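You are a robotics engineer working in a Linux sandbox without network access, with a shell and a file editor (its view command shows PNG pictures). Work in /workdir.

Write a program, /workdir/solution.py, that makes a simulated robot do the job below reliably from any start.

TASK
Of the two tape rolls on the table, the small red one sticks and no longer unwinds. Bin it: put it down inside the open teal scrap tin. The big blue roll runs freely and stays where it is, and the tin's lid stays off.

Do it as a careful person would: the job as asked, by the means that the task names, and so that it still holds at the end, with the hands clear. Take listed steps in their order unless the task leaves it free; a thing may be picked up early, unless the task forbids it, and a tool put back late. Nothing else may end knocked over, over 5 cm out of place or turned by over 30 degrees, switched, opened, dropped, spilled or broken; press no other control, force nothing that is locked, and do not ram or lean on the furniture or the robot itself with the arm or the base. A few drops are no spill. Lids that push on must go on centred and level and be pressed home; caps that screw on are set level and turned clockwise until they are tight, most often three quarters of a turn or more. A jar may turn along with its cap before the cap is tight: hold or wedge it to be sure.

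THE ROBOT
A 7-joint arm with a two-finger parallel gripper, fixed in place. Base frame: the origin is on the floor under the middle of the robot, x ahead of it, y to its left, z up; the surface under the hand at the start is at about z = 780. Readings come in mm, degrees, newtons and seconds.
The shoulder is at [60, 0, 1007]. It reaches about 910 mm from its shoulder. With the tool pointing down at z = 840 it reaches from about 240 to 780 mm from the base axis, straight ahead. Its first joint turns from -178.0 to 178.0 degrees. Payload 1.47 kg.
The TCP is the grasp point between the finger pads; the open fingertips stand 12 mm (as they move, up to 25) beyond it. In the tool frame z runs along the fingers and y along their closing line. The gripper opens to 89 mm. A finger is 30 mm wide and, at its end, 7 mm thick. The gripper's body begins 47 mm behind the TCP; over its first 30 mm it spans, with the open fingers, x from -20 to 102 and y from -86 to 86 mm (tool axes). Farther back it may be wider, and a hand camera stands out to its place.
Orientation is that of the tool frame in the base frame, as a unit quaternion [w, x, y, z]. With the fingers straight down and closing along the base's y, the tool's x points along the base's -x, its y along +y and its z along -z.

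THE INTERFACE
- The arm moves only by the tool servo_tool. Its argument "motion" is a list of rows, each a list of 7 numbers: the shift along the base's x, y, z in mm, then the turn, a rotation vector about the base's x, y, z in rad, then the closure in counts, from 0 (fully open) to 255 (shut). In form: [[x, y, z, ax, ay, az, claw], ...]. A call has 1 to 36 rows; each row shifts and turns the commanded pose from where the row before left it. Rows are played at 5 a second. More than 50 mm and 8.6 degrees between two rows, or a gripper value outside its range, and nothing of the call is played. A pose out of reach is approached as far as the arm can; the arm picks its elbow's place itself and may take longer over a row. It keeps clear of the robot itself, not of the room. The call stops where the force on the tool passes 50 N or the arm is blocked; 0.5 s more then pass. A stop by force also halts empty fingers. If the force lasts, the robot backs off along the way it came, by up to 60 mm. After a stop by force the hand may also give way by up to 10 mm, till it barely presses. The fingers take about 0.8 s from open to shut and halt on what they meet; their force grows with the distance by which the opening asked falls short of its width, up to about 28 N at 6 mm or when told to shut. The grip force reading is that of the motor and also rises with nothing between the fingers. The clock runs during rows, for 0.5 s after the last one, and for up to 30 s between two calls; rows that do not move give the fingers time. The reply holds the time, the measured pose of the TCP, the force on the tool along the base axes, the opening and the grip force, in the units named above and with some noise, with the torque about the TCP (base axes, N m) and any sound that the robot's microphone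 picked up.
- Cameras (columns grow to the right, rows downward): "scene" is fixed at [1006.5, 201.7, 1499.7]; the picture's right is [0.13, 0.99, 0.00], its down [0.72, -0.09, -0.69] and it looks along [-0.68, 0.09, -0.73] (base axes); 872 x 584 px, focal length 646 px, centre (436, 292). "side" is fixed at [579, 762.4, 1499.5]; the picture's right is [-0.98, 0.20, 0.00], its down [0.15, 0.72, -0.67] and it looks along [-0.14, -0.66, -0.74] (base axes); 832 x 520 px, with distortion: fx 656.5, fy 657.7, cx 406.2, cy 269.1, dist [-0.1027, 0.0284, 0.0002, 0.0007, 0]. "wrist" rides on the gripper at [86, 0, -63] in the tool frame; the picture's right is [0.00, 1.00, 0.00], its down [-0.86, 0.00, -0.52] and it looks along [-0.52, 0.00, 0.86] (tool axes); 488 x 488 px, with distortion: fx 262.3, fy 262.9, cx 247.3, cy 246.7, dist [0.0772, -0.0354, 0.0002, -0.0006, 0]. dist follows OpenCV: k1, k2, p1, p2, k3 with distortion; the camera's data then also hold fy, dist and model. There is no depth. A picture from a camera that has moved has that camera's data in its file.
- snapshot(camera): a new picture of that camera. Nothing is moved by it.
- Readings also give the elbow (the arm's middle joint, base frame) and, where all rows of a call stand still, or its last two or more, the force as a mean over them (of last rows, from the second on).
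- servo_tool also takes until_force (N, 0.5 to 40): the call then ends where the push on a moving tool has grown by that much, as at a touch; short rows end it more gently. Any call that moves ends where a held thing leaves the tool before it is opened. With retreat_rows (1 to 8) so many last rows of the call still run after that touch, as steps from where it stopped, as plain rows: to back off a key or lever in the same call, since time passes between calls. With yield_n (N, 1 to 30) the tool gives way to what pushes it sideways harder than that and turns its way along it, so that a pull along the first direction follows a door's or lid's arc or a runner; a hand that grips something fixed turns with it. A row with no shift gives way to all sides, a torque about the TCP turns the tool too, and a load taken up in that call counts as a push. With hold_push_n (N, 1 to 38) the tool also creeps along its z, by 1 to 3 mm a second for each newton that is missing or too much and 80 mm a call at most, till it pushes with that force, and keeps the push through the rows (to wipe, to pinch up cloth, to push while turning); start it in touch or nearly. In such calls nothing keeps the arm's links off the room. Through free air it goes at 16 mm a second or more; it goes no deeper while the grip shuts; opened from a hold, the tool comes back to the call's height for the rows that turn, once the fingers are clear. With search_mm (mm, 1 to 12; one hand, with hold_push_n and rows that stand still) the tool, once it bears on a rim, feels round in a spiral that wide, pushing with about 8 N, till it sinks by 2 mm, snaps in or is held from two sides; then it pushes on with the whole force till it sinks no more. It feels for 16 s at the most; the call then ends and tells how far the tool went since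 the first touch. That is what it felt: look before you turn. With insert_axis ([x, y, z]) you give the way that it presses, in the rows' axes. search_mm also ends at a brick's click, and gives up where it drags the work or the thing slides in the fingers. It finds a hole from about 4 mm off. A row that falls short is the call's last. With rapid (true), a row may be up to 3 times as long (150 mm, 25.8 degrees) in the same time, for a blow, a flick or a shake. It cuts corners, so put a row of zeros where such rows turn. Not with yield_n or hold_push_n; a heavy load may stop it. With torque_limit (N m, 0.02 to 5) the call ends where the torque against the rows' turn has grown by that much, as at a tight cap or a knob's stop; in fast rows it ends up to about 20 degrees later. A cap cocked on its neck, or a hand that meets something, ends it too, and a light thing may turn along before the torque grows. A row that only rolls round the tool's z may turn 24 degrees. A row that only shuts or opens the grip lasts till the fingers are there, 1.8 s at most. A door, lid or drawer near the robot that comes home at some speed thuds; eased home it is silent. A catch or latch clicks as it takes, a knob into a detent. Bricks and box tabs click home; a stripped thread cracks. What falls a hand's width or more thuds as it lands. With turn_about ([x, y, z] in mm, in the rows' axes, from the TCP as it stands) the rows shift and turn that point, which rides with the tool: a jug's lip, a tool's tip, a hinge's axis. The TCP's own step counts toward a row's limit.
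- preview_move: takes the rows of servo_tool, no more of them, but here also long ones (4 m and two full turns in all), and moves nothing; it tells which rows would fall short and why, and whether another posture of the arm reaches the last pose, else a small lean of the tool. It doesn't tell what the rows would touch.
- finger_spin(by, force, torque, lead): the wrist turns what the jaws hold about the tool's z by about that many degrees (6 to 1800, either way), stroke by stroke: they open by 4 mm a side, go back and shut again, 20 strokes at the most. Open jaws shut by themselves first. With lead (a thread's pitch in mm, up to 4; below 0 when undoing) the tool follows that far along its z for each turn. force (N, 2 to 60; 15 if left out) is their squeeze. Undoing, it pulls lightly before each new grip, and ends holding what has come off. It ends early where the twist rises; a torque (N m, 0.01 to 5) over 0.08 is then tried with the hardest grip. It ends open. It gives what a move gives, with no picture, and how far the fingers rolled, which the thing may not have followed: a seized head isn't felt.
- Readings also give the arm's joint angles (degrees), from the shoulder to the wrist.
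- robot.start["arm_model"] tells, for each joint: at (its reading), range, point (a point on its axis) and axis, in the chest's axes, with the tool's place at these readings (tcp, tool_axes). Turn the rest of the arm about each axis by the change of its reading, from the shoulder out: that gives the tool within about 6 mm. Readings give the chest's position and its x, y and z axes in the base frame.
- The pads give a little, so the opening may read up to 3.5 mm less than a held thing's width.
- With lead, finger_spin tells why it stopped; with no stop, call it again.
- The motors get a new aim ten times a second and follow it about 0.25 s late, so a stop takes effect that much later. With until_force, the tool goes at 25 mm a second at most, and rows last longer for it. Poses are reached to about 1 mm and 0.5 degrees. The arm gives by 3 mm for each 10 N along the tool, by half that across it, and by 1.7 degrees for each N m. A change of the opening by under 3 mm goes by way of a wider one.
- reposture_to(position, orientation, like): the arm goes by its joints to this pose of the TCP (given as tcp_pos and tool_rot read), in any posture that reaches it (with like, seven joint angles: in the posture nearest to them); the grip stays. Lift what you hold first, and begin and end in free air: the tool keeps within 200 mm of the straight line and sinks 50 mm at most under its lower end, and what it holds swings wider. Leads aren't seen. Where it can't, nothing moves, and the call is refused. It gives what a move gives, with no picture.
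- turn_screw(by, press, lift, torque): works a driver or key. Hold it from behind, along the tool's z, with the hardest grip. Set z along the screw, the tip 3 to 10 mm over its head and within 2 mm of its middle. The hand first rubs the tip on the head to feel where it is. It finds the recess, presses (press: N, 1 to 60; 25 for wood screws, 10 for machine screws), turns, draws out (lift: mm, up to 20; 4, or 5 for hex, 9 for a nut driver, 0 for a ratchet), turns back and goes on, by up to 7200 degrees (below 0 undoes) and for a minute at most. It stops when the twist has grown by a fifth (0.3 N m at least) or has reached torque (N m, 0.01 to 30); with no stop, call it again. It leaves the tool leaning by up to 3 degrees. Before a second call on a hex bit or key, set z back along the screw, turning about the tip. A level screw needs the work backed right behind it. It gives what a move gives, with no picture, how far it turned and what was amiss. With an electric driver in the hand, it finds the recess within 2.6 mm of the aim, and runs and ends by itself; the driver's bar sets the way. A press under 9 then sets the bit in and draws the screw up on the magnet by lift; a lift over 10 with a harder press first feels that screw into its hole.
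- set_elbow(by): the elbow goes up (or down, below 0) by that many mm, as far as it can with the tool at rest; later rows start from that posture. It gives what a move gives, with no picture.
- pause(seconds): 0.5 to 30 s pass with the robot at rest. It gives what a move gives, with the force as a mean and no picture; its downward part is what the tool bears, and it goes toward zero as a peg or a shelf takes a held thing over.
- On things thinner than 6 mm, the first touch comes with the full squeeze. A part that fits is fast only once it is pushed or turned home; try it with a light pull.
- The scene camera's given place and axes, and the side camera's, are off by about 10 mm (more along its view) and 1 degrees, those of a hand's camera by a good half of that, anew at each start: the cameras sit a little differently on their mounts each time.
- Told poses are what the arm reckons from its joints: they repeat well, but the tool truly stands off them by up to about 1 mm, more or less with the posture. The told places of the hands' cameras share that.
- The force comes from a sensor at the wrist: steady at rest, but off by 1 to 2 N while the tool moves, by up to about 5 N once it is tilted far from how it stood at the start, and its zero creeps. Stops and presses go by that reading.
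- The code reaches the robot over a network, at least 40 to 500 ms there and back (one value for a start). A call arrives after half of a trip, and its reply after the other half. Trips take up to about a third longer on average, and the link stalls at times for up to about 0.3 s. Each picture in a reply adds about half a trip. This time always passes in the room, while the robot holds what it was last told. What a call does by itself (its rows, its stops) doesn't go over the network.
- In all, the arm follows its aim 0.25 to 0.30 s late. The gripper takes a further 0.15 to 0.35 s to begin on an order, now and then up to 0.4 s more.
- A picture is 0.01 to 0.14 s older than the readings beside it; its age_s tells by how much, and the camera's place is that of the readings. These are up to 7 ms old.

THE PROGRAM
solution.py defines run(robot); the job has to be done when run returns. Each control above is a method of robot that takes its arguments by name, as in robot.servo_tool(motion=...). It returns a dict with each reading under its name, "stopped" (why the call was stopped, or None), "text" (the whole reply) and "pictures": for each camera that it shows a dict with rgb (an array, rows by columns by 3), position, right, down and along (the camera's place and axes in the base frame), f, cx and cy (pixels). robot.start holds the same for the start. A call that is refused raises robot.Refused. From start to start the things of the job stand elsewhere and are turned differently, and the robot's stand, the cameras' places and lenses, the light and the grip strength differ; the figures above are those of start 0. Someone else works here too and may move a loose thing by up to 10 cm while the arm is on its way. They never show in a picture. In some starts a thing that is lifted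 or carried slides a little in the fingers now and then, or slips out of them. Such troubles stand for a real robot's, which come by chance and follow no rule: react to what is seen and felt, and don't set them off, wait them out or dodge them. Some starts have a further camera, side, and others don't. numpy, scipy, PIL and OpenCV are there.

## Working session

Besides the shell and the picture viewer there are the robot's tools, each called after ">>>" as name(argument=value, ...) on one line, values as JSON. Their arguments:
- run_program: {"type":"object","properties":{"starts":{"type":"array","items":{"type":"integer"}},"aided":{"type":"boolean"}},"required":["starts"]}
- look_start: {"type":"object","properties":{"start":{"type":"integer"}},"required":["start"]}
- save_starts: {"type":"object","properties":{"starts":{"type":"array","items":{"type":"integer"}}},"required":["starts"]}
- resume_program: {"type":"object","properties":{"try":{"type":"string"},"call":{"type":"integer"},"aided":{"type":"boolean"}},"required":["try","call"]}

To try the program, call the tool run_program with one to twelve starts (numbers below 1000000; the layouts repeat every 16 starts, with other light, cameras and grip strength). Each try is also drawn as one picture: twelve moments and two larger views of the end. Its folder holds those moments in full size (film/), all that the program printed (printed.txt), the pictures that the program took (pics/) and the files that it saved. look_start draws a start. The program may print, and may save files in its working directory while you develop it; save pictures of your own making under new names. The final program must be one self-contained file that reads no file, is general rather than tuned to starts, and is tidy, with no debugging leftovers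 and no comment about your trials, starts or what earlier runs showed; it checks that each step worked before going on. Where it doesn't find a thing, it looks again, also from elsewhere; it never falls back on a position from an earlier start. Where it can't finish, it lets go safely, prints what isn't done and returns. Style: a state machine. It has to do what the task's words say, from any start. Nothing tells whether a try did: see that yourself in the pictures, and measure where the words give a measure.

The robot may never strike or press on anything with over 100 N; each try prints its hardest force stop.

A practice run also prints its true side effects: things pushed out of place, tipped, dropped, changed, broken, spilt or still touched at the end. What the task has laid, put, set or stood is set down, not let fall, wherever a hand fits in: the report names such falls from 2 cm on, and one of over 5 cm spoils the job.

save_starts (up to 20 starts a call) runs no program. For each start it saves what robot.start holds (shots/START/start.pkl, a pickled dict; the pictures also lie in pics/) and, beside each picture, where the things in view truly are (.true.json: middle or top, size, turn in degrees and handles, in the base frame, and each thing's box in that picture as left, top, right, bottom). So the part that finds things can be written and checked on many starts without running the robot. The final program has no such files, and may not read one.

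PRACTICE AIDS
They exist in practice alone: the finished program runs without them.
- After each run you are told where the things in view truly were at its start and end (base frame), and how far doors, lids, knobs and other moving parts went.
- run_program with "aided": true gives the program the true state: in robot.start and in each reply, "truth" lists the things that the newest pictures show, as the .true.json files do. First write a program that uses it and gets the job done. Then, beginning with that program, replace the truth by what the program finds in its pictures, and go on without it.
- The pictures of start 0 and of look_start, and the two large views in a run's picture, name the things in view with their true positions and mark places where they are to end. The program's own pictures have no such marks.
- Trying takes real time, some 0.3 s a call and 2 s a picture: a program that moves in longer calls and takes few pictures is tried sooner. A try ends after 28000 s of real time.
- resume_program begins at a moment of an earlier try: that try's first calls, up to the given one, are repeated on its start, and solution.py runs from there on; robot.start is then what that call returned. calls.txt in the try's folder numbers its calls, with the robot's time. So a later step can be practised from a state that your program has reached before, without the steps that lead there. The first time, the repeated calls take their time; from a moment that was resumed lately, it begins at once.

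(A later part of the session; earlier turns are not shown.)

```bash
cd /workdir/dev; ls; wc -l *.py; cat build.sh; cat a_head.py d_plan.py
```

```text
a_head.py
b_vision.py
base.py
build.sh
c_stereo.py
clean.py
d_plan.py
e_arm.py
f_job.py
lib.py
p1.py
p2.py
p3.py
p4.py
p5.py
show.sh
t_bias.py
t_bias2.py
t_find.py
t_fit.py
t_hover.py
t_mask.py
t_plan.py
t_st.py
t_tab.py
y_rel.py
z_debug.py
   109 a_head.py
   274 b_vision.py
    42 base.py
    72 c_stereo.py
  1169 clean.py
   271 d_plan.py
    92 e_arm.py
   351 f_job.py
    21 lib.py
    20 p1.py
    16 p2.py
    25 p3.py
    25 p4.py
    31 p5.py
    45 t_bias.py
    37 t_bias2.py
    16 t_find.py
    14 t_fit.py
    22 t_hover.py
    12 t_mask.py
    28 t_plan.py
    25 t_st.py
    10 t_tab.py
    41 y_rel.py
    67 z_debug.py
  2835 total
#!/bin/bash
cd /workdir/dev
python3 - "$@" <<'P'
import sys
parts=['a_head','b_vision','c_stereo','d_plan','e_arm','f_job']
s='\n\n\n'.join(open(p+'.py').read().strip('\n') for p in parts)+'\n'
open('/workdir/dev/clean.py','w').write(s)
for extra in sys.argv[1:]: s+=open(extra+'.py').read()
open('/workdir/solution.py','w').write(s)
compile(s,'solution','exec')
P
"""Put the small red tape roll down inside the open teal scrap tin.

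The tin is too narrow for a hand that spans the whole roll, so the roll is
pinched by its wall, with one finger in its hole. Lengths are in mm, angles
in degrees unless a name says otherwise.
"""
from collections import Counter, namedtuple
from enum import Enum, auto
from itertools import product

import cv2
import numpy as np
from scipy.ndimage import map_coordinates
from scipy.optimize import least_squares
from scipy.sparse import coo_matrix
from scipy.sparse.csgraph import connected_components
from scipy.spatial import ConvexHull, cKDTree
from scipy.spatial.transform import Rotation

UP = np.array([0.0, 0.0, 1.0])
BENCH_Z = 780.0

# A cylinder as it shows in pictures: coloured outside, but for a disc on its end faces.
Shape = namedtuple("Shape", "colour radius height disc")
ROLL = Shape("red", 30.6, 18.2, 20.0)
TIN = Shape("teal", 47.0, 78.2, 47.0)

# The tin as the hand meets it; heights are over its foot.
TIN_BORE = 44.0
TIN_WALL = 4.0
TIN_RIM = 80.0
TIN_FLOOR = 4.0

Thing = namedtuple("Thing", "centre axis")


# ---------------------------------------------------------------- geometry

def unit(v):
    return v / (np.linalg.norm(v, axis=-1, keepdims=True) + 1e-12)


def turn(axis, degrees):
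    return Rotation.from_rotvec(np.radians(degrees) * np.asarray(axis, float)).as_matrix()


def heading(degrees):
    return np.array([np.cos(np.radians(degrees)), np.sin(np.radians(degrees)), 0.0])


def wrap(degrees):
    return (degrees + 180.0) % 360.0 - 180.0


def frame_about(axis):
    """A rotation matrix whose third column is the axis."""
    first = unit(np.cross(np.eye(3)[np.argmin(np.abs(axis))], axis))
    return np.column_stack([first, np.cross(axis, first), axis])


def circle(count):
    angles = np.arange(count) * 2 * np.pi / count
    return np.column_stack([np.cos(angles), np.sin(angles), np.zeros(count)])


def rest_height(shape, axis):
    """Height of a cylinder's centre over its lowest point."""
    upright = min(abs(axis[2]), 1.0)
    return shape.height / 2 * upright + shape.radius * np.sqrt(1 - upright ** 2)


# -------------------------------------------------------------------- hand

FINGER_HALF_WIDTH = 15.0


def finger_joint(width):
    """y and z of a finger's root joint in the tool frame, at this opening."""
    y = width / 2 + 26.0
    return y, np.sqrt(55.0 ** 2 - (y - 35.0) ** 2) - 90.9


def fingertip_z(width):
    return finger_joint(width)[1] + 61.0


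def hand_parts(width):
    """Corners of the convex parts of the hand in the tool frame; fingers first."""
    pad = width / 2
    jy, jz = finger_joint(width)
    crank = np.arctan2(jy - 35.0, jz + 90.9) + np.radians(32.0)
    elbow = (35.0 + 54.0 * np.sin(crank), 54.0 * np.cos(crank) - 90.9)
    linkage = [
        (FINGER_HALF_WIDTH, [(pad, jz + 61), (pad + 7, jz + 61), (pad + 11, jz + 25), (pad, jz + 20)]),
        (13.0, [(pad + 1, jz + 22), (pad + 10, jz + 25), (pad + 22, jz + 12), (26, -80), (14, -76)]),
        (8.0, [(pad + 20, jz + 14), (pad + 31, jz + 4.5), elbow, (42, -94), (28, -90)]),
    ]
    parts = [np.array([(x, side * y, z) for x in (-half, half) for y, z in outline])
             for half, outline in linkage for side in (-1, 1)]
    parts.append(np.array([(sx * x, sy * y, z) for sx in (-1, 1) for sy in (-1, 1)
                           for x, y, z in ((17, 48, -47), (24, 56, -80), (38, 50, -150))], float))
    parts.append(np.array(list(product((68, 104), (-18, 18), (-46, -82))), float))
    parts.append(np.array([(x + dx, y, z) for x, z in ((86, -70), (30, -135))
                           for dx in (-10, 10) for y in (-8, 8)], float))
    parts.append(np.array(list(product((-60, -25), (-18, 18), (-70, -112))), float))
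    parts.append(np.vstack([46 * circle(10) + [0, 0, z] for z in (-150, -290)]))
    return parts


# ---------------------------------------------------------------- planning

SHOULDER = np.array([60.0, 0.0, 1007.0])
WRIST_REACH = (245.0, 640.0)
SPIN_LIMIT = 150.0
FINGERS_DOWN = np.diag([1.0, -1.0, -1.0])
PINCH_OPENING = 32.0
RELEASE_WIDENING = 7.0
MIN_GAP = 3.0
LEVELS = BENCH_Z + TIN_RIM + np.array([14.0, 40.0, 70.0, 100.0, 130.0])

Pose = namedtuple("Pose", "place axes")
Grasp = namedtuple("Grasp", "pose opening retreat")


def bearing(place):
    return np.degrees(np.arctan2(place[..., 1] - SHOULDER[1], place[..., 0] - SHOULDER[0]))


def swing_to(direction):
    """Rotation vector that takes straight down to this direction."""
    axis = np.cross(-UP, direction)
    return unit(axis) * np.arctan2(np.linalg.norm(axis), -direction[2])


def posed(place, swing, spin):
    """The pose with this lean (a rotation vector) and spin; at spin 0 the camera is on the far side."""
    return Pose(place, Rotation.from_rotvec(swing).as_matrix() @ turn(UP, bearing(place) - spin) @ FINGERS_DOWN)


def lean_and_spin(pose):
    swing = swing_to(pose.axes[:, 2])
    x = Rotation.from_rotvec(-swing).apply(pose.axes[:, 0])
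    return swing, wrap(bearing(pose.place) - np.degrees(np.arctan2(x[1], x[0])))


def outward(degrees, direction):
    """Rotation vector that leans the fingers by so much toward the given bearing."""
    return -np.radians(degrees) * heading(direction + 90)


def shifted(pose, shift):
    return Pose(pose.place + shift, pose.axes)


def in_reach(place, z_axis):
    """Whether the arm's wrist can stand behind a tool at this place that points this way."""
    flange = place - 247.0 * z_axis - SHOULDER
    along = (flange * z_axis).sum(axis=-1)
    across = np.linalg.norm(flange - along[..., None] * z_axis, axis=-1)
    distance = np.hypot(along, across - 76.0)
    return (distance > WRIST_REACH[0]) & (distance < WRIST_REACH[1])


def lookout(target, spin, height=1025.0):
    """A pose high over the bench with the fingers aimed at the target."""
    distance = np.hypot(*(target - SHOULDER)[:2])
    swing = outward(np.clip((distance - 250) / 10, 12, 35), bearing(target))
    z = posed(target, swing, 0).axes[:, 2]
    target = target - max(distance - 870, 0) * heading(bearing(target))
    return posed(target + z * (height - target[2]) / z[2], swing, spin)


def between(start, goal, spin=None, step=15.0):
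    """Poses from start to goal, the start left out; the wrist never spins through its stop."""
    (swing0, spin0), (swing1, spin1) = lean_and_spin(start), lean_and_spin(goal)
    spin0 = spin0 if spin is None else spin
    angle = (abs(wrap(bearing(goal.place) - bearing(start.place)) - (spin1 - spin0))
             + np.degrees(np.linalg.norm(swing1 - swing0)))
    count = int(max(np.linalg.norm(goal.place - start.place) / step, angle / min(step / 3.5, 7.0))) + 1
    return [posed(start.place + t * (goal.place - start.place), swing0 + t * (swing1 - swing0),
                  spin0 + t * (spin1 - spin0)) for t in np.arange(1, count + 1) / count]


def cylinder_points(shape, thing, count=24, ends=(-1, 1)):
    ring = shape.radius * circle(count) @ frame_about(thing.axis).T
    return thing.centre + np.vstack([ring + end * thing.axis * shape.height / 2 for end in ends])


def in_tool(thing, pose):
    return Thing((thing.centre - pose.place) @ pose.axes, thing.axis @ pose.axes)


def in_base(thing, pose):
    return Thing(pose.place + pose.axes @ thing.centre, pose.axes @ thing.axis)


class Hand:
    """The hand at one opening, with the roll if it holds it, for tests of clearance."""

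    def __init__(self, width, held=None):
        parts = hand_parts(width) + ([] if held is None else [cylinder_points(ROLL, held, 12)])
        planes = [np.unique(ConvexHull(part).equations.round(4), axis=0) for part in parts]
        self.planes = np.vstack(planes).astype(np.float32)
        self.starts = np.cumsum([0] + [len(p) for p in planes[:-1]])
        self.corners = np.vstack(parts)
        self.body = np.vstack(hand_parts(width)[2:])

    def lowest(self, pose):
        return pose.place[2] + (self.corners @ pose.axes[2]).min()

    def gap(self, pose, obstacles):
        """Distance to the nearest obstacle, or from all but the fingers to the bench."""
        local = (obstacles - pose.place) @ pose.axes
        local = local[((local > self.corners.min(axis=0) - 30) & (local < self.corners.max(axis=0) + 30)).all(axis=1)]
        heights = self.planes[:, :3] @ local.T.astype(np.float32) + self.planes[:, 3:]
        bench = pose.place[2] + (self.body @ pose.axes[2]).min() - BENCH_Z
        return float(np.maximum.reduceat(heights, self.starts).min(initial=min(30.0, bench + 8)))

    def path_gap(self, poses, obstacles, enough=-np.inf):
        """Least gap along the poses; below zero where one is out of reach."""
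        least = 30.0
        for pose in poses:
            least = min(least, self.gap(pose, obstacles) if in_reach(pose.place, pose.axes[:, 2]) else -50.0)
            if least < enough:
                break
        return least


def way_up(hand, pose, level, obstacles):
    """The clearest straight way from the pose to where the hand is above the level: its gap and end."""
    rise = max(level - hand.lowest(pose), 0.0)
    flat = pose.axes[:, 2] * [1, 1, 0]
    backs = [-heading(bearing(pose.place))] + ([-unit(flat)] if np.linalg.norm(flat) > 0.1 else [])
    best = (-np.inf, -np.inf, pose)
    for slant, back in [(0, backs[0])] + list(product((15, 30, 45), backs)):
        end = shifted(pose, rise * (UP + np.tan(np.radians(slant)) * back))
        gap = hand.path_gap(between(pose, end), obstacles, best[1])
        if min(gap, 18) - slant / 15 > best[0]:
            best = (min(gap, 18) - slant / 15, gap, end)
        if gap >= 18 or rise == 0:
            break
    return best[1:]


def plan_route(hand, start, goal, obstacles, levels):
    """Up, across and down, at the first level that is clear: the gap and the two ends of the crossing."""
    best = (-np.inf, start, goal)
    for level in levels:
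        (gap0, top0), (gap1, top1) = (way_up(hand, pose, level, obstacles) for pose in (start, goal))
        gap = min(gap0 + 6, gap1 + 6, hand.path_gap(between(top0, top1), obstacles, best[0]))
        if gap > best[0] + 2:
            best = (gap, top0, top1)
        if gap >= 13:
            break
    return best


def wall_pinch(roll, yaw, tilt, side):
    """One finger in the roll's hole, one outside. With a tilt a corner of the fingers leads."""
    axis = roll.axis * np.sign(roll.axis[2])
    flat = Rotation.from_rotvec(swing_to(-axis)).as_matrix() @ turn(UP, yaw) @ FINGERS_DOWN
    axes = flat @ turn([0, 1, 0], tilt)
    sin, cos = np.sin(np.radians(abs(tilt))), np.cos(np.radians(tilt))
    blade = 2 * FINGER_HALF_WIDTH
    depth = min(11.0 + 4 * sin, (blade + 2 - blade * cos) * cos / max(sin, 0.01) if sin < 0.35 else 29 * sin * cos)
    ahead = min(blade * cos, depth * cos / max(sin, 0.01))
    extent = ahead + depth * sin / cos
    lead = 1 if tilt >= 0 else -1
    corner = (roll.centre + axis * (ROLL.height / 2 - depth)
              + lead * flat[:, 0] * (min(extent / 2, FINGER_HALF_WIDTH) - ahead)
              + side * flat[:, 1] * (PINCH_OPENING / 2 + 4))
    place = corner + lead * FINGER_HALF_WIDTH * axes[:, 0] - fingertip_z(PINCH_OPENING) * axes[:, 2]
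    return Grasp(Pose(place, axes), PINCH_OPENING, axis * (depth + 12))


def face_pinch(roll, yaw, tilt, side):
    """For a roll that stands on its edge: a finger on each flat face, near its top."""
    y = side * roll.axis
    z = turn(y, tilt) @ unit(np.cross(y, np.cross(y, UP)))
    opening = ROLL.height + 22
    place = roll.centre - (12 + fingertip_z(ROLL.height)) * z
    return Grasp(Pose(place, np.column_stack([np.cross(y, z), y, z])), opening, -32 * z)


def lean_needed(tin):
    """The least outward lean with which the hand reaches over the tin."""
    for lean in range(0, 60, 2):
        z = posed(tin.centre, outward(lean, bearing(tin.centre)), 0).axes[:, 2]
        if in_reach(tin.centre + 20 * UP, z) and in_reach(tin.centre + 85 * UP, z):
            return lean
    return 60


def plan_grasps(roll, tin, obstacles):
    """Ways to take the roll, best first, as (maker, its arguments).

    An upright pinch holds best. A far tin needs a leaning hand, and then a tilted pinch gets the roll lower.
    """
    lying = abs(roll.axis[2]) > 0.6
    maker, yaws = (wall_pinch, range(0, 360, 15)) if lying else (face_pinch, [0])
    wanted = 30 if lying and lean_needed(tin) > 28 else 0
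    options = []
    for choice in product(yaws, (0, 9, -9, 18, -18, 27, -27, 35, -35, 43, -43, 50), (-1, 1)):
        grasp = maker(roll, *choice)
        z, spin = grasp.pose.axes[:, 2], lean_and_spin(grasp.pose)[1]
        if (abs(spin) < SPIN_LIMIT and z @ heading(bearing(roll.centre)) > -0.2
                and in_reach(grasp.pose.place, z) and in_reach(grasp.pose.place + grasp.retreat, z)):
            options.append((0.35 * abs(choice[1] - wanted) + 0.02 * abs(spin), choice, grasp))
    ranked = []
    for cost, choice, grasp in sorted(options, key=lambda option: option[0]):
        if len(ranked) >= 6 and cost > sorted(c for c, _ in ranked)[5]:
            break
        hover = shifted(grasp.pose, grasp.retreat)
        gap = Hand(grasp.opening).path_gap([grasp.pose, hover], obstacles, MIN_GAP)
        if gap >= MIN_GAP:
            loaded = Hand(grasp.opening, in_tool(roll, grasp.pose))
            gap = min(gap, way_up(loaded, hover, LEVELS[1], obstacles)[0])
        if gap >= MIN_GAP:
            ranked.append((cost + 0.08 * max(20 - gap, 0) ** 2, choice))
    return [(maker, choice) for _, choice in sorted(ranked)]


def edge_samples(parts, spacing=3.0):
    """Points along the edges of convex parts."""
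    points = []
    for part in parts:
        hull = ConvexHull(part)
        for face, neighbours in enumerate(hull.neighbors):
            for corner, other in enumerate(neighbours):
                if other > face and hull.equations[face, :3] @ hull.equations[other, :3] < 0.99:
                    a, b = part[np.delete(hull.simplices[face], corner)]
                    points.append(np.linspace(a, b, int(np.linalg.norm(b - a) / spacing) + 2))
    return np.unique(np.vstack(points).round(), axis=0)


def plan_placings(held, width, tin, obstacles, spin_now):
    """Poses that hold the roll as low in the tin as the hand can get, best first.

    Each comes with the pose straight above it at which the roll is clear of the rim.
    """
    rim, floor = tin.centre[2] - TIN.height / 2 + np.array([TIN_RIM, TIN_FLOOR])
    skin = edge_samples(hand_parts(width + RELEASE_WIDENING)[:10])
    skin = (skin[skin[:, 2] > -85] - held.centre).astype(np.float32)
    edge = cylinder_points(ROLL, held, 16) - held.centre
    offsets = np.vstack([np.zeros((1, 3)), 4.5 * circle(6), 8.5 * circle(16)])[:, :2].astype(np.float32)
    out = bearing(tin.centre)
    leans = [(0, 0)] + list(product((5, 10), range(0, 360, 30))) + list(product(range(15, 60, 4), range(-45, 46, 9)))
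    options = []
    for (lean, direction), spin in product(leans, range(-135, 136, 15)):
        axes = posed(tin.centre, outward(lean, out + direction), spin).axes
        axis, reach_back = axes @ held.axis, axes @ held.centre
        slope = np.degrees(np.arccos(min(abs(axis[2]), 1.0)))
        if 48 < slope < 70 or not in_reach(tin.centre - 9 * heading(out) - reach_back, axes[:, 2]):
            continue
        points = skin @ axes.T.astype(np.float32)
        radii = np.linalg.norm(points[:, :2] + offsets[:, None], axis=2)
        beside = np.maximum(np.abs(radii - TIN_BORE - TIN_WALL / 2) - TIN_WALL / 2 - 2.0, 0)
        resting = floor + rest_height(ROLL, axis)
        heights = np.maximum((rim + 1 - points[:, 2] - 12 * beside).max(axis=1), resting)
        play = TIN_BORE - np.linalg.norm((edge @ axes.T)[:, :2] + offsets[:, None], axis=2).max(axis=1)
        places = np.column_stack([tin.centre[:2] + offsets, heights]) - reach_back
        rises = rim + 10 + rest_height(ROLL, axis) - heights
        costs = (heights - floor + 0.7 * (heights - resting) + 0.2 * min(slope, 90 - slope) + 0.05 * lean
                 + 0.015 * abs(spin - spin_now) + 1.5 * np.maximum(6 - play, 0))
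        costs[(play < 3.5) | (rises < 25) | ~in_reach(places, axes[:, 2])
              | ~in_reach(places + rises[:, None] * UP, axes[:, 2])] = np.inf
        best = np.argmin(costs)
        if np.isfinite(costs[best]):
            options.append((costs[best], Pose(places[best], axes), rises[best]))
    hand, ranked = Hand(width + RELEASE_WIDENING, held), []
    for cost, pose, rise in sorted(options, key=lambda option: option[0]):
        if len(ranked) >= 6 and cost > sorted(option[0] for option in ranked)[5]:
            break
        entry = shifted(pose, rise * UP)
        gap = hand.path_gap([pose] + between(pose, entry), obstacles, MIN_GAP)
        if gap >= MIN_GAP:
            ranked.append((cost + 0.08 * max(16 - gap, 0) ** 2, pose, entry))
    return [option[1:] for option in sorted(ranked, key=lambda option: option[0])]
```

```bash
cd /workdir/dev; cat e_arm.py f_job.py
```

```text
# --------------------------------------------------------------------- arm

FULL_OPENING = 88.7
MM_PER_COUNT = 0.35
SHUT = 255
MAX_ROWS = 36


class Arm:
    """The robot's controls in terms of poses. Moves tell whether they arrived."""

    def __init__(self, robot):
        self.robot = robot
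        self.mount = Mount()
        self.claw = 0
        self._read(robot.start)

    def _read(self, reply):
        w, x, y, z = reply["tool_rot"]
        self.pose = Pose(np.array(reply["tcp_pos"], float), Rotation.from_quat([x, y, z, w]).as_matrix())
        self.width = reply["grip_width"]
        self.elbow = np.array(reply["elbow"], float)
        self.stopped = reply["stopped"]
        last_joint = reply["joint angles"][6]
        self.spin = last_joint + wrap(lean_and_spin(self.pose)[1] - last_joint)

    def _rows(self, goals, step):
        rows, pose, spin = [], self.pose, self.spin
        for goal in goals:
            for following in between(pose, goal, spin, step):
                rotation = Rotation.from_matrix(following.axes @ pose.axes.T).as_rotvec()
                rows.append([*map(float, following.place - pose.place), *map(float, rotation), self.claw])
                pose = following
            spin = None
        return rows

    def _play(self, rows, **guard):
        for first in range(0, len(rows), MAX_ROWS):
            self._read(self.robot.servo_tool(motion=rows[first:first + MAX_ROWS], **guard))
            if self.stopped:
                return False
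        return True

    def _still(self, count):
        return [[0.0] * 6 + [self.claw]] * count

    def is_at(self, goal, distance=3.5, degrees=3.0):
        return (np.linalg.norm(goal.place - self.pose.place) < distance
                and Rotation.from_matrix(goal.axes @ self.pose.axes.T).magnitude() < np.radians(degrees))

    def can_follow(self, goals):
        step = 25.0
        while len(self._rows(goals, step)) > MAX_ROWS and step < 100:
            step *= 1.3
        rows = self._rows(goals, step)
        return len(rows) > MAX_ROWS or "fall short" not in self.robot.preview_move(motion=rows)["text"]

    def fly(self, goal):
        """Move through free air."""
        return self._play(self._rows([goal], 25.0) + self._still(1)) and self.is_at(goal)

    def creep(self, goal, step=5.0):
        """Move slowly, and stop at a light touch."""
        if not self.is_at(goal, 0.4, 0.4):
            self._play(self._rows([goal], step), until_force=3.5)
        return self.is_at(goal)

    def open_to(self, width):
        self.claw = int(np.clip(round((FULL_OPENING - width) / MM_PER_COUNT), 0, SHUT))
        self._play(self._still(5))

    def shut(self):
        self.claw = SHUT
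        self._play(self._still(6))

    def grips(self):
        return self.claw == SHUT and 8 < self.width < 28

    def raise_elbow(self):
        """Bring the elbow back over the arm's plane, where the wrist has its full range."""
        if abs((self.elbow - SHOULDER) @ heading(bearing(self.pose.place) + 90)) > 50:
            self._read(self.robot.set_elbow(by=200))

    def picture(self, camera="wrist"):
        return self.robot.snapshot(camera=camera)["pictures"][camera]

    def hand_view(self, picture, held=None):
        """The view of a hand picture, without the hand and without the roll that it holds."""
        parts = hand_parts(self.width)[:7] + ([] if held is None else [cylinder_points(ROLL, held)])
        return View(picture, self.mount, parts)


# --------------------------------------------------------------------- job

class State(Enum):
    FIND = auto()
    LOOK_AROUND = auto()
    SURVEY = auto()
    APPROACH = auto()
    PINCH = auto()
    LIFT = auto()
    CARRY = auto()
    AIM = auto()
    LOWER = auto()
    RELEASE = auto()
    VERIFY = auto()
    RECOVER = auto()
    PUT_BACK = auto()
    GIVE_UP = auto()
    DONE = auto()


VISIT_LIMITS = {State.FIND: 40, State.SURVEY: 20, State.CARRY: 20, State.AIM: 20, State.PUT_BACK: 4}
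USUAL_VISIT_LIMIT = 12
SURVEY_SPINS = np.array([110.0, 55.0, 0.0, -55.0, -110.0])


def clear_of(tin, points):
    """The points that are not on the tin."""
    offsets = points - tin.centre
    return points[(np.hypot(offsets[:, 0], offsets[:, 1]) > TIN.radius + 11) | (offsets[:, 2] > TIN.height / 2 + 11)]


class Job:
    """The state machine. Each state's method does one step, checks it and names the next state."""

    def __init__(self, robot):
        self.robot = robot
        self.arm = Arm(robot)
        self.first_pictures = robot.start["pictures"]
        self.cameras = list(self.first_pictures)
        ahead = bearing(self.arm.pose.place)
        self.lookouts = [SHOULDER * [1, 1, 0] + 620 * heading(ahead + side) + BENCH_Z * UP
                         for side in (0, 35, 70, 35, 0, -35, -70, -35, 0)]
        self.visits = Counter()
        self.trouble = None
        self.tin = None           # in the base frame
        self.roll = None          # in the base frame, while it lies on the bench
        self.held = None          # the roll in the tool frame, while it is in the fingers
        self.guess = None         # the place to survey next
        self.choice = None        # the kind of pinch
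        self.grasp = None         # where the roll was taken
        self.placing = None       # where the fingers open in the tin
        self.entry = None         # the pose straight above that
        self.misses = []          # places that a survey has ruled out
        self.failed_choices = []
        self.surveyed = []        # the views of the last two surveys
        self.clouds = {}          # obstacles near the tin and near the roll

    def run(self):
        state = State.FIND
        while state is not State.DONE:
            self.visits[state] += 1
            if self.visits[state] > VISIT_LIMITS.get(state, USUAL_VISIT_LIMIT):
                self.trouble = self.trouble or f"the step {state.name} came up too often"
                state = State.GIVE_UP
            state = self.step(state)

    def step(self, state):
        try:
            return getattr(self, state.name.lower())()
        except self.robot.Refused as refusal:
            self.trouble = f"the robot refused a call ({refusal})"
            return {State.GIVE_UP: State.DONE, State.RECOVER: State.GIVE_UP}.get(state, State.RECOVER)

    # What is known of the bench.

    def wanted(self):
        return (TIN, [UP]) if self.tin is None else (ROLL, ROLL_AXES)

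    def clutter(self):
        """Points on everything but the tin and the red roll."""
        points = np.vstack([np.zeros((0, 3)), *self.clouds.values()])
        return points if self.tin is None else clear_of(self.tin, points)

    def obstacles(self):
        if self.tin is None:
            return self.clutter()
        return np.vstack([self.clutter(), cylinder_points(TIN, self.tin, 72, (-0.5, 0, 0.5, 1))])

    def measure(self, views, shape, axes):
        """The thing near the guess whose edges fit the views, if any. It also calibrates the hand camera."""
        for _, guess in find(views, shape, axes)[:3]:
            if np.linalg.norm(guess.centre - self.guess.centre) > 130:
                continue
            if shape is TIN:
                thing, shares, mount = fit(views, TIN, guess, 2.0, 1.0, calibrate=True)
                fits = np.median(shares) > 0.7
            else:
                free = fit(views, ROLL, leaning_roll(views, guess.centre), 20.0, 30.0)
                thing, shares, mount = fit(views, ROLL, guess, 2.0, 10.0, calibrate=True)
                if free[1].mean() > shares.mean() + 0.03:
                    thing, shares, mount = fit(views, ROLL, free[0], 5.0, 10.0, calibrate=True)
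                fits = np.sort(shares)[-2] > 0.7
            if fits:
                self.arm.mount.adopt(mount)
                return Thing(thing.centre, UP) if abs(thing.axis[2]) > np.cos(np.radians(2.5)) else thing
        return None

    def measure_held(self, picture):
        """Update where the roll sits in the fingers; false if it isn't seen there."""
        view = self.arm.hand_view(picture)
        pivot = (fingertip_z(self.arm.width) - 5) * UP
        best_share, best = 0.0, None
        for tip, sag, slide in product((0, 12, -12, 28, -28), (0, 9, -9), (0, 6)):
            rotation = turn([0, 1, 0], tip) @ turn([1, 0, 0], sag)
            guess = Thing(pivot + rotation @ (self.held.centre - pivot) + slide * UP, rotation @ self.held.axis)
            roll, shares, _ = fit([view], ROLL, in_base(guess, self.arm.pose), 20.0, 20.0, reaches=WIDE_REACHES)
            if shares[0] > best_share + 0.02:
                best_share, best = shares[0], roll
            if best_share > 0.93:
                break
        if best_share > 0.5:
            self.held = in_tool(best, self.arm.pose)
        return best_share > 0.5

    def measure_tin(self, view):
        """Update the tin's place from one view; false if it isn't where it was."""
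        tin, shares, _ = fit([view], TIN, self.tin, 0.3, 0.3, reaches=WIDE_REACHES)
        self.tin = Thing(tin.centre, UP) if shares[0] > 0.5 else None
        return self.tin is not None

    # Moves that several states share.

    def rise(self):
        """Take the hand up into free air."""
        hand = Hand(self.arm.width, self.held)
        if hand.lowest(self.arm.pose) > LEVELS[-2]:
            return True
        for level in LEVELS[::-1]:
            gap, top = way_up(hand, self.arm.pose, level, self.obstacles())
            if gap > -20:
                return self.arm.creep(top, 10.0)
        return False

    def go_look(self, pose):
        """Go to a lookout; false if something was in the way."""
        return self.rise() and (self.arm.fly(pose) or not self.arm.stopped)

    def travel(self, tops, goal):
        return self.arm.creep(tops[0], 10.0) and self.arm.fly(tops[1]) and self.arm.creep(goal, 10.0)

    def set_down(self):
        """Lay the roll where it was taken, and let go once it touches."""
        hover = shifted(self.grasp.pose, self.grasp.retreat)
        _, *tops = plan_route(Hand(self.arm.width, self.held), self.arm.pose, hover, self.obstacles(), LEVELS)
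        self.travel(tops, hover)
        self.arm.creep(Pose(self.arm.pose.place * [1, 1, 0] + BENCH_Z * UP, self.arm.pose.axes), 2.5)
        self.arm.open_to(self.grasp.opening)
        self.held = None
        self.arm.creep(shifted(self.arm.pose, self.grasp.retreat))

    # The states.

    def find(self):
        """Pick the likeliest place of what is wanted next: first the tin, then the roll."""
        shape, axes = self.wanted()
        pictures = self.first_pictures or {camera: self.arm.picture(camera) for camera in self.cameras}
        self.first_pictures = None
        views = [self.arm.hand_view(picture, self.held) if camera == "wrist" else View(picture)
                 for camera, picture in pictures.items()]
        best_weight, self.guess = 0.03, None
        for weight, thing in find(views, shape, axes):
            weight *= 0.2 ** sum(missed is shape and np.linalg.norm(place - thing.centre) < 45
                                 for missed, place in self.misses)
            if weight > best_weight:
                best_weight, self.guess = weight, thing
        return State.LOOK_AROUND if self.guess is None else State.SURVEY

    def look_around(self):
        """Show the hand camera another part of the bench; that also uncovers what the arm hid."""
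        if not self.lookouts:
            self.trouble = f"the {'tin' if self.tin is None else 'roll'} was not found"
            return State.GIVE_UP
        return State.FIND if self.go_look(lookout(self.lookouts.pop(0), 0.0, 1100.0)) else State.RECOVER

    def survey(self):
        """View the guessed place from five sides; measure the thing there and map what stands near it."""
        shape, axes = self.wanted()
        views = []
        for spin in SURVEY_SPINS * (1 if self.arm.spin > 0 else -1):
            if not self.go_look(lookout(self.guess.centre, spin)):
                return State.RECOVER
            views.append(self.arm.hand_view(self.arm.picture(), self.held))
        self.arm.raise_elbow()
        thing = self.measure(views, shape, axes)
        if thing is None:
            self.misses.append((shape, self.guess.centre))
            return State.FIND
        if shape is TIN:
            self.tin = thing
        else:
            self.roll = thing
        self.surveyed = self.surveyed[-len(views):] + views
        self.clouds[shape] = clear_of(self.tin, map_obstacles(views, self.surveyed))
        if shape is ROLL:
            return State.APPROACH
        if self.held is not None:
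            return State.CARRY
        return State.FIND if self.grasp is None else State.VERIFY

    def approach(self):
        """Choose a pinch that clears everything, and bring the fingers just over the roll."""
        obstacles = self.obstacles()
        for maker, angles in sorted(plan_grasps(self.roll, self.tin, obstacles), key=self.failed_choices.count):
            grasp = maker(self.roll, *angles)
            hover = shifted(grasp.pose, grasp.retreat)
            gap, *tops = plan_route(Hand(grasp.opening), self.arm.pose, hover, obstacles, LEVELS[::-1])
            if gap >= MIN_GAP and self.arm.can_follow([*tops, hover, grasp.pose]):
                break
        else:
            self.trouble = "the hand found no free way to the roll"
            return State.RECOVER
        self.choice = (maker, angles)
        self.arm.open_to(grasp.opening)
        if self.travel(tops, hover):
            return State.PINCH
        self.failed_choices.append(self.choice)
        return State.RECOVER

    def pinch(self):
        """Measure the roll from close by, go down round its wall and shut the fingers."""
        views = self.surveyed[-len(SURVEY_SPINS):] + [self.arm.hand_view(self.arm.picture())]
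        roll, shares, mount = fit(views, ROLL, self.roll, 2.0, 3.0, calibrate=True)
        if shares[-1] < 0.6:
            self.failed_choices.append(self.choice)
            return State.RECOVER
        self.arm.mount.adopt(mount)
        maker, angles = self.choice
        self.grasp = maker(roll, *angles)
        hover = shifted(self.grasp.pose, self.grasp.retreat)
        if self.arm.creep(hover) and self.arm.creep(self.grasp.pose, 2.5):
            self.arm.shut()
            if self.arm.grips():
                self.held = in_tool(roll, self.arm.pose)
                return State.LIFT
            self.arm.open_to(self.grasp.opening)
        self.failed_choices.append(self.choice)
        self.arm.creep(hover)
        return State.RECOVER

    def lift(self):
        """Lift the roll a little and see how it sits in the fingers."""
        lifted = self.arm.creep(shifted(self.arm.pose, self.grasp.retreat))
        if not self.arm.grips():
            return State.RECOVER
        return State.CARRY if lifted and self.measure_held(self.arm.picture()) else State.PUT_BACK

    def carry(self):
        """Choose how the roll goes deepest into the tin, and bring it over the rim."""
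        hand, obstacles = Hand(self.arm.width, self.held), self.obstacles()
        for placing, entry in plan_placings(self.held, self.arm.width, self.tin, self.clutter(), self.arm.spin):
            gap, *tops = plan_route(hand, self.arm.pose, entry, obstacles, LEVELS)
            if gap >= MIN_GAP and self.arm.can_follow([*tops, entry, placing]):
                break
        else:
            self.trouble = "the hand found no free way into the tin"
            return State.PUT_BACK
        self.placing, self.entry = placing, entry
        return State.AIM if self.travel(tops, entry) and self.arm.grips() else State.RECOVER

    def aim(self):
        """Measure the roll and the tin once more, and correct for what has shifted."""
        held, tin, picture = self.held, self.tin, self.arm.picture()
        if not self.measure_held(picture):
            return State.PUT_BACK
        if not self.measure_tin(self.arm.hand_view(picture, self.held)):
            return State.FIND
        slid = (np.linalg.norm(self.held.centre - held.centre)
                + 0.5 * ROLL.radius * np.linalg.norm(np.cross(self.held.axis, held.axis)))
        moved = (self.tin.centre - tin.centre) * [1, 1, 0]
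        if slid > 2.5 or np.linalg.norm(moved) > 6:
            return State.CARRY
        self.placing, self.entry = shifted(self.placing, moved), shifted(self.entry, moved)
        return State.LOWER if self.arm.creep(self.entry) else State.RECOVER

    def lower(self):
        """Take the roll down into the tin; a touch well above the planned depth sends it back up."""
        self.arm.creep(self.placing, 3.0)
        if not self.arm.grips():
            return State.RECOVER
        if self.arm.pose.place[2] - self.placing.place[2] > 8:
            return State.AIM if self.arm.creep(self.entry) and self.arm.grips() else State.RECOVER
        if self.arm.stopped:
            self.arm.creep(shifted(self.arm.pose, 2 * UP))
        return State.RELEASE

    def release(self):
        """Open no wider than the rim allows, draw the fingers straight up, and see that they are empty."""
        self.arm.open_to(self.arm.width + RELEASE_WIDENING)
        self.arm.creep(shifted(self.arm.pose, 5 * UP), 2.5)
        self.arm.open_to(max(PINCH_OPENING, self.arm.width + 4))
        self.arm.creep(self.entry)
        view = self.arm.hand_view(self.arm.picture())
        if match_colour(view, ROLL, in_base(self.held, self.arm.pose), 12.0)[0] > 0.5:
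            self.arm.shut()
            if self.arm.grips():
                return State.AIM
        self.held = None
        return State.VERIFY

    def verify(self):
        """With the hand open and clear, look into the tin."""
        if not self.rise():
            return State.RECOVER
        self.arm.open_to(FULL_OPENING)
        self.go_look(lookout(self.tin.centre, 0.0))
        view = self.arm.hand_view(self.arm.picture())
        if self.measure_tin(view) and red_area_inside(view, self.tin) > 700:
            print("Done: the red roll lies in the tin.")
            return State.DONE
        return State.FIND

    def recover(self):
        """After a touch, a slip or a surprise: go up, and take stock."""
        if self.held is not None and self.arm.grips():
            self.rise()
            return State.FIND if self.tin is None else State.CARRY
        self.held = None
        if self.rise():
            self.arm.open_to(FULL_OPENING)
        return State.FIND if self.tin is None or self.grasp is None else State.VERIFY

    def put_back(self):
        """The roll can't go into the tin as it is held: lay it down, to take it another way."""
        self.failed_choices.append(self.choice)
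        self.arm.shut()
        if self.arm.grips():
            self.set_down()
        return State.RECOVER

    def give_up(self):
        """Say what isn't done, let go safely and clear the hand."""
        print(f"Not done: the red roll is not seen in the tin; {self.trouble}.")
        if self.held is not None and self.arm.grips():
            self.set_down()
        self.held = None
        self.rise()
        return State.DONE


def run(robot):
    Job(robot).run()
```

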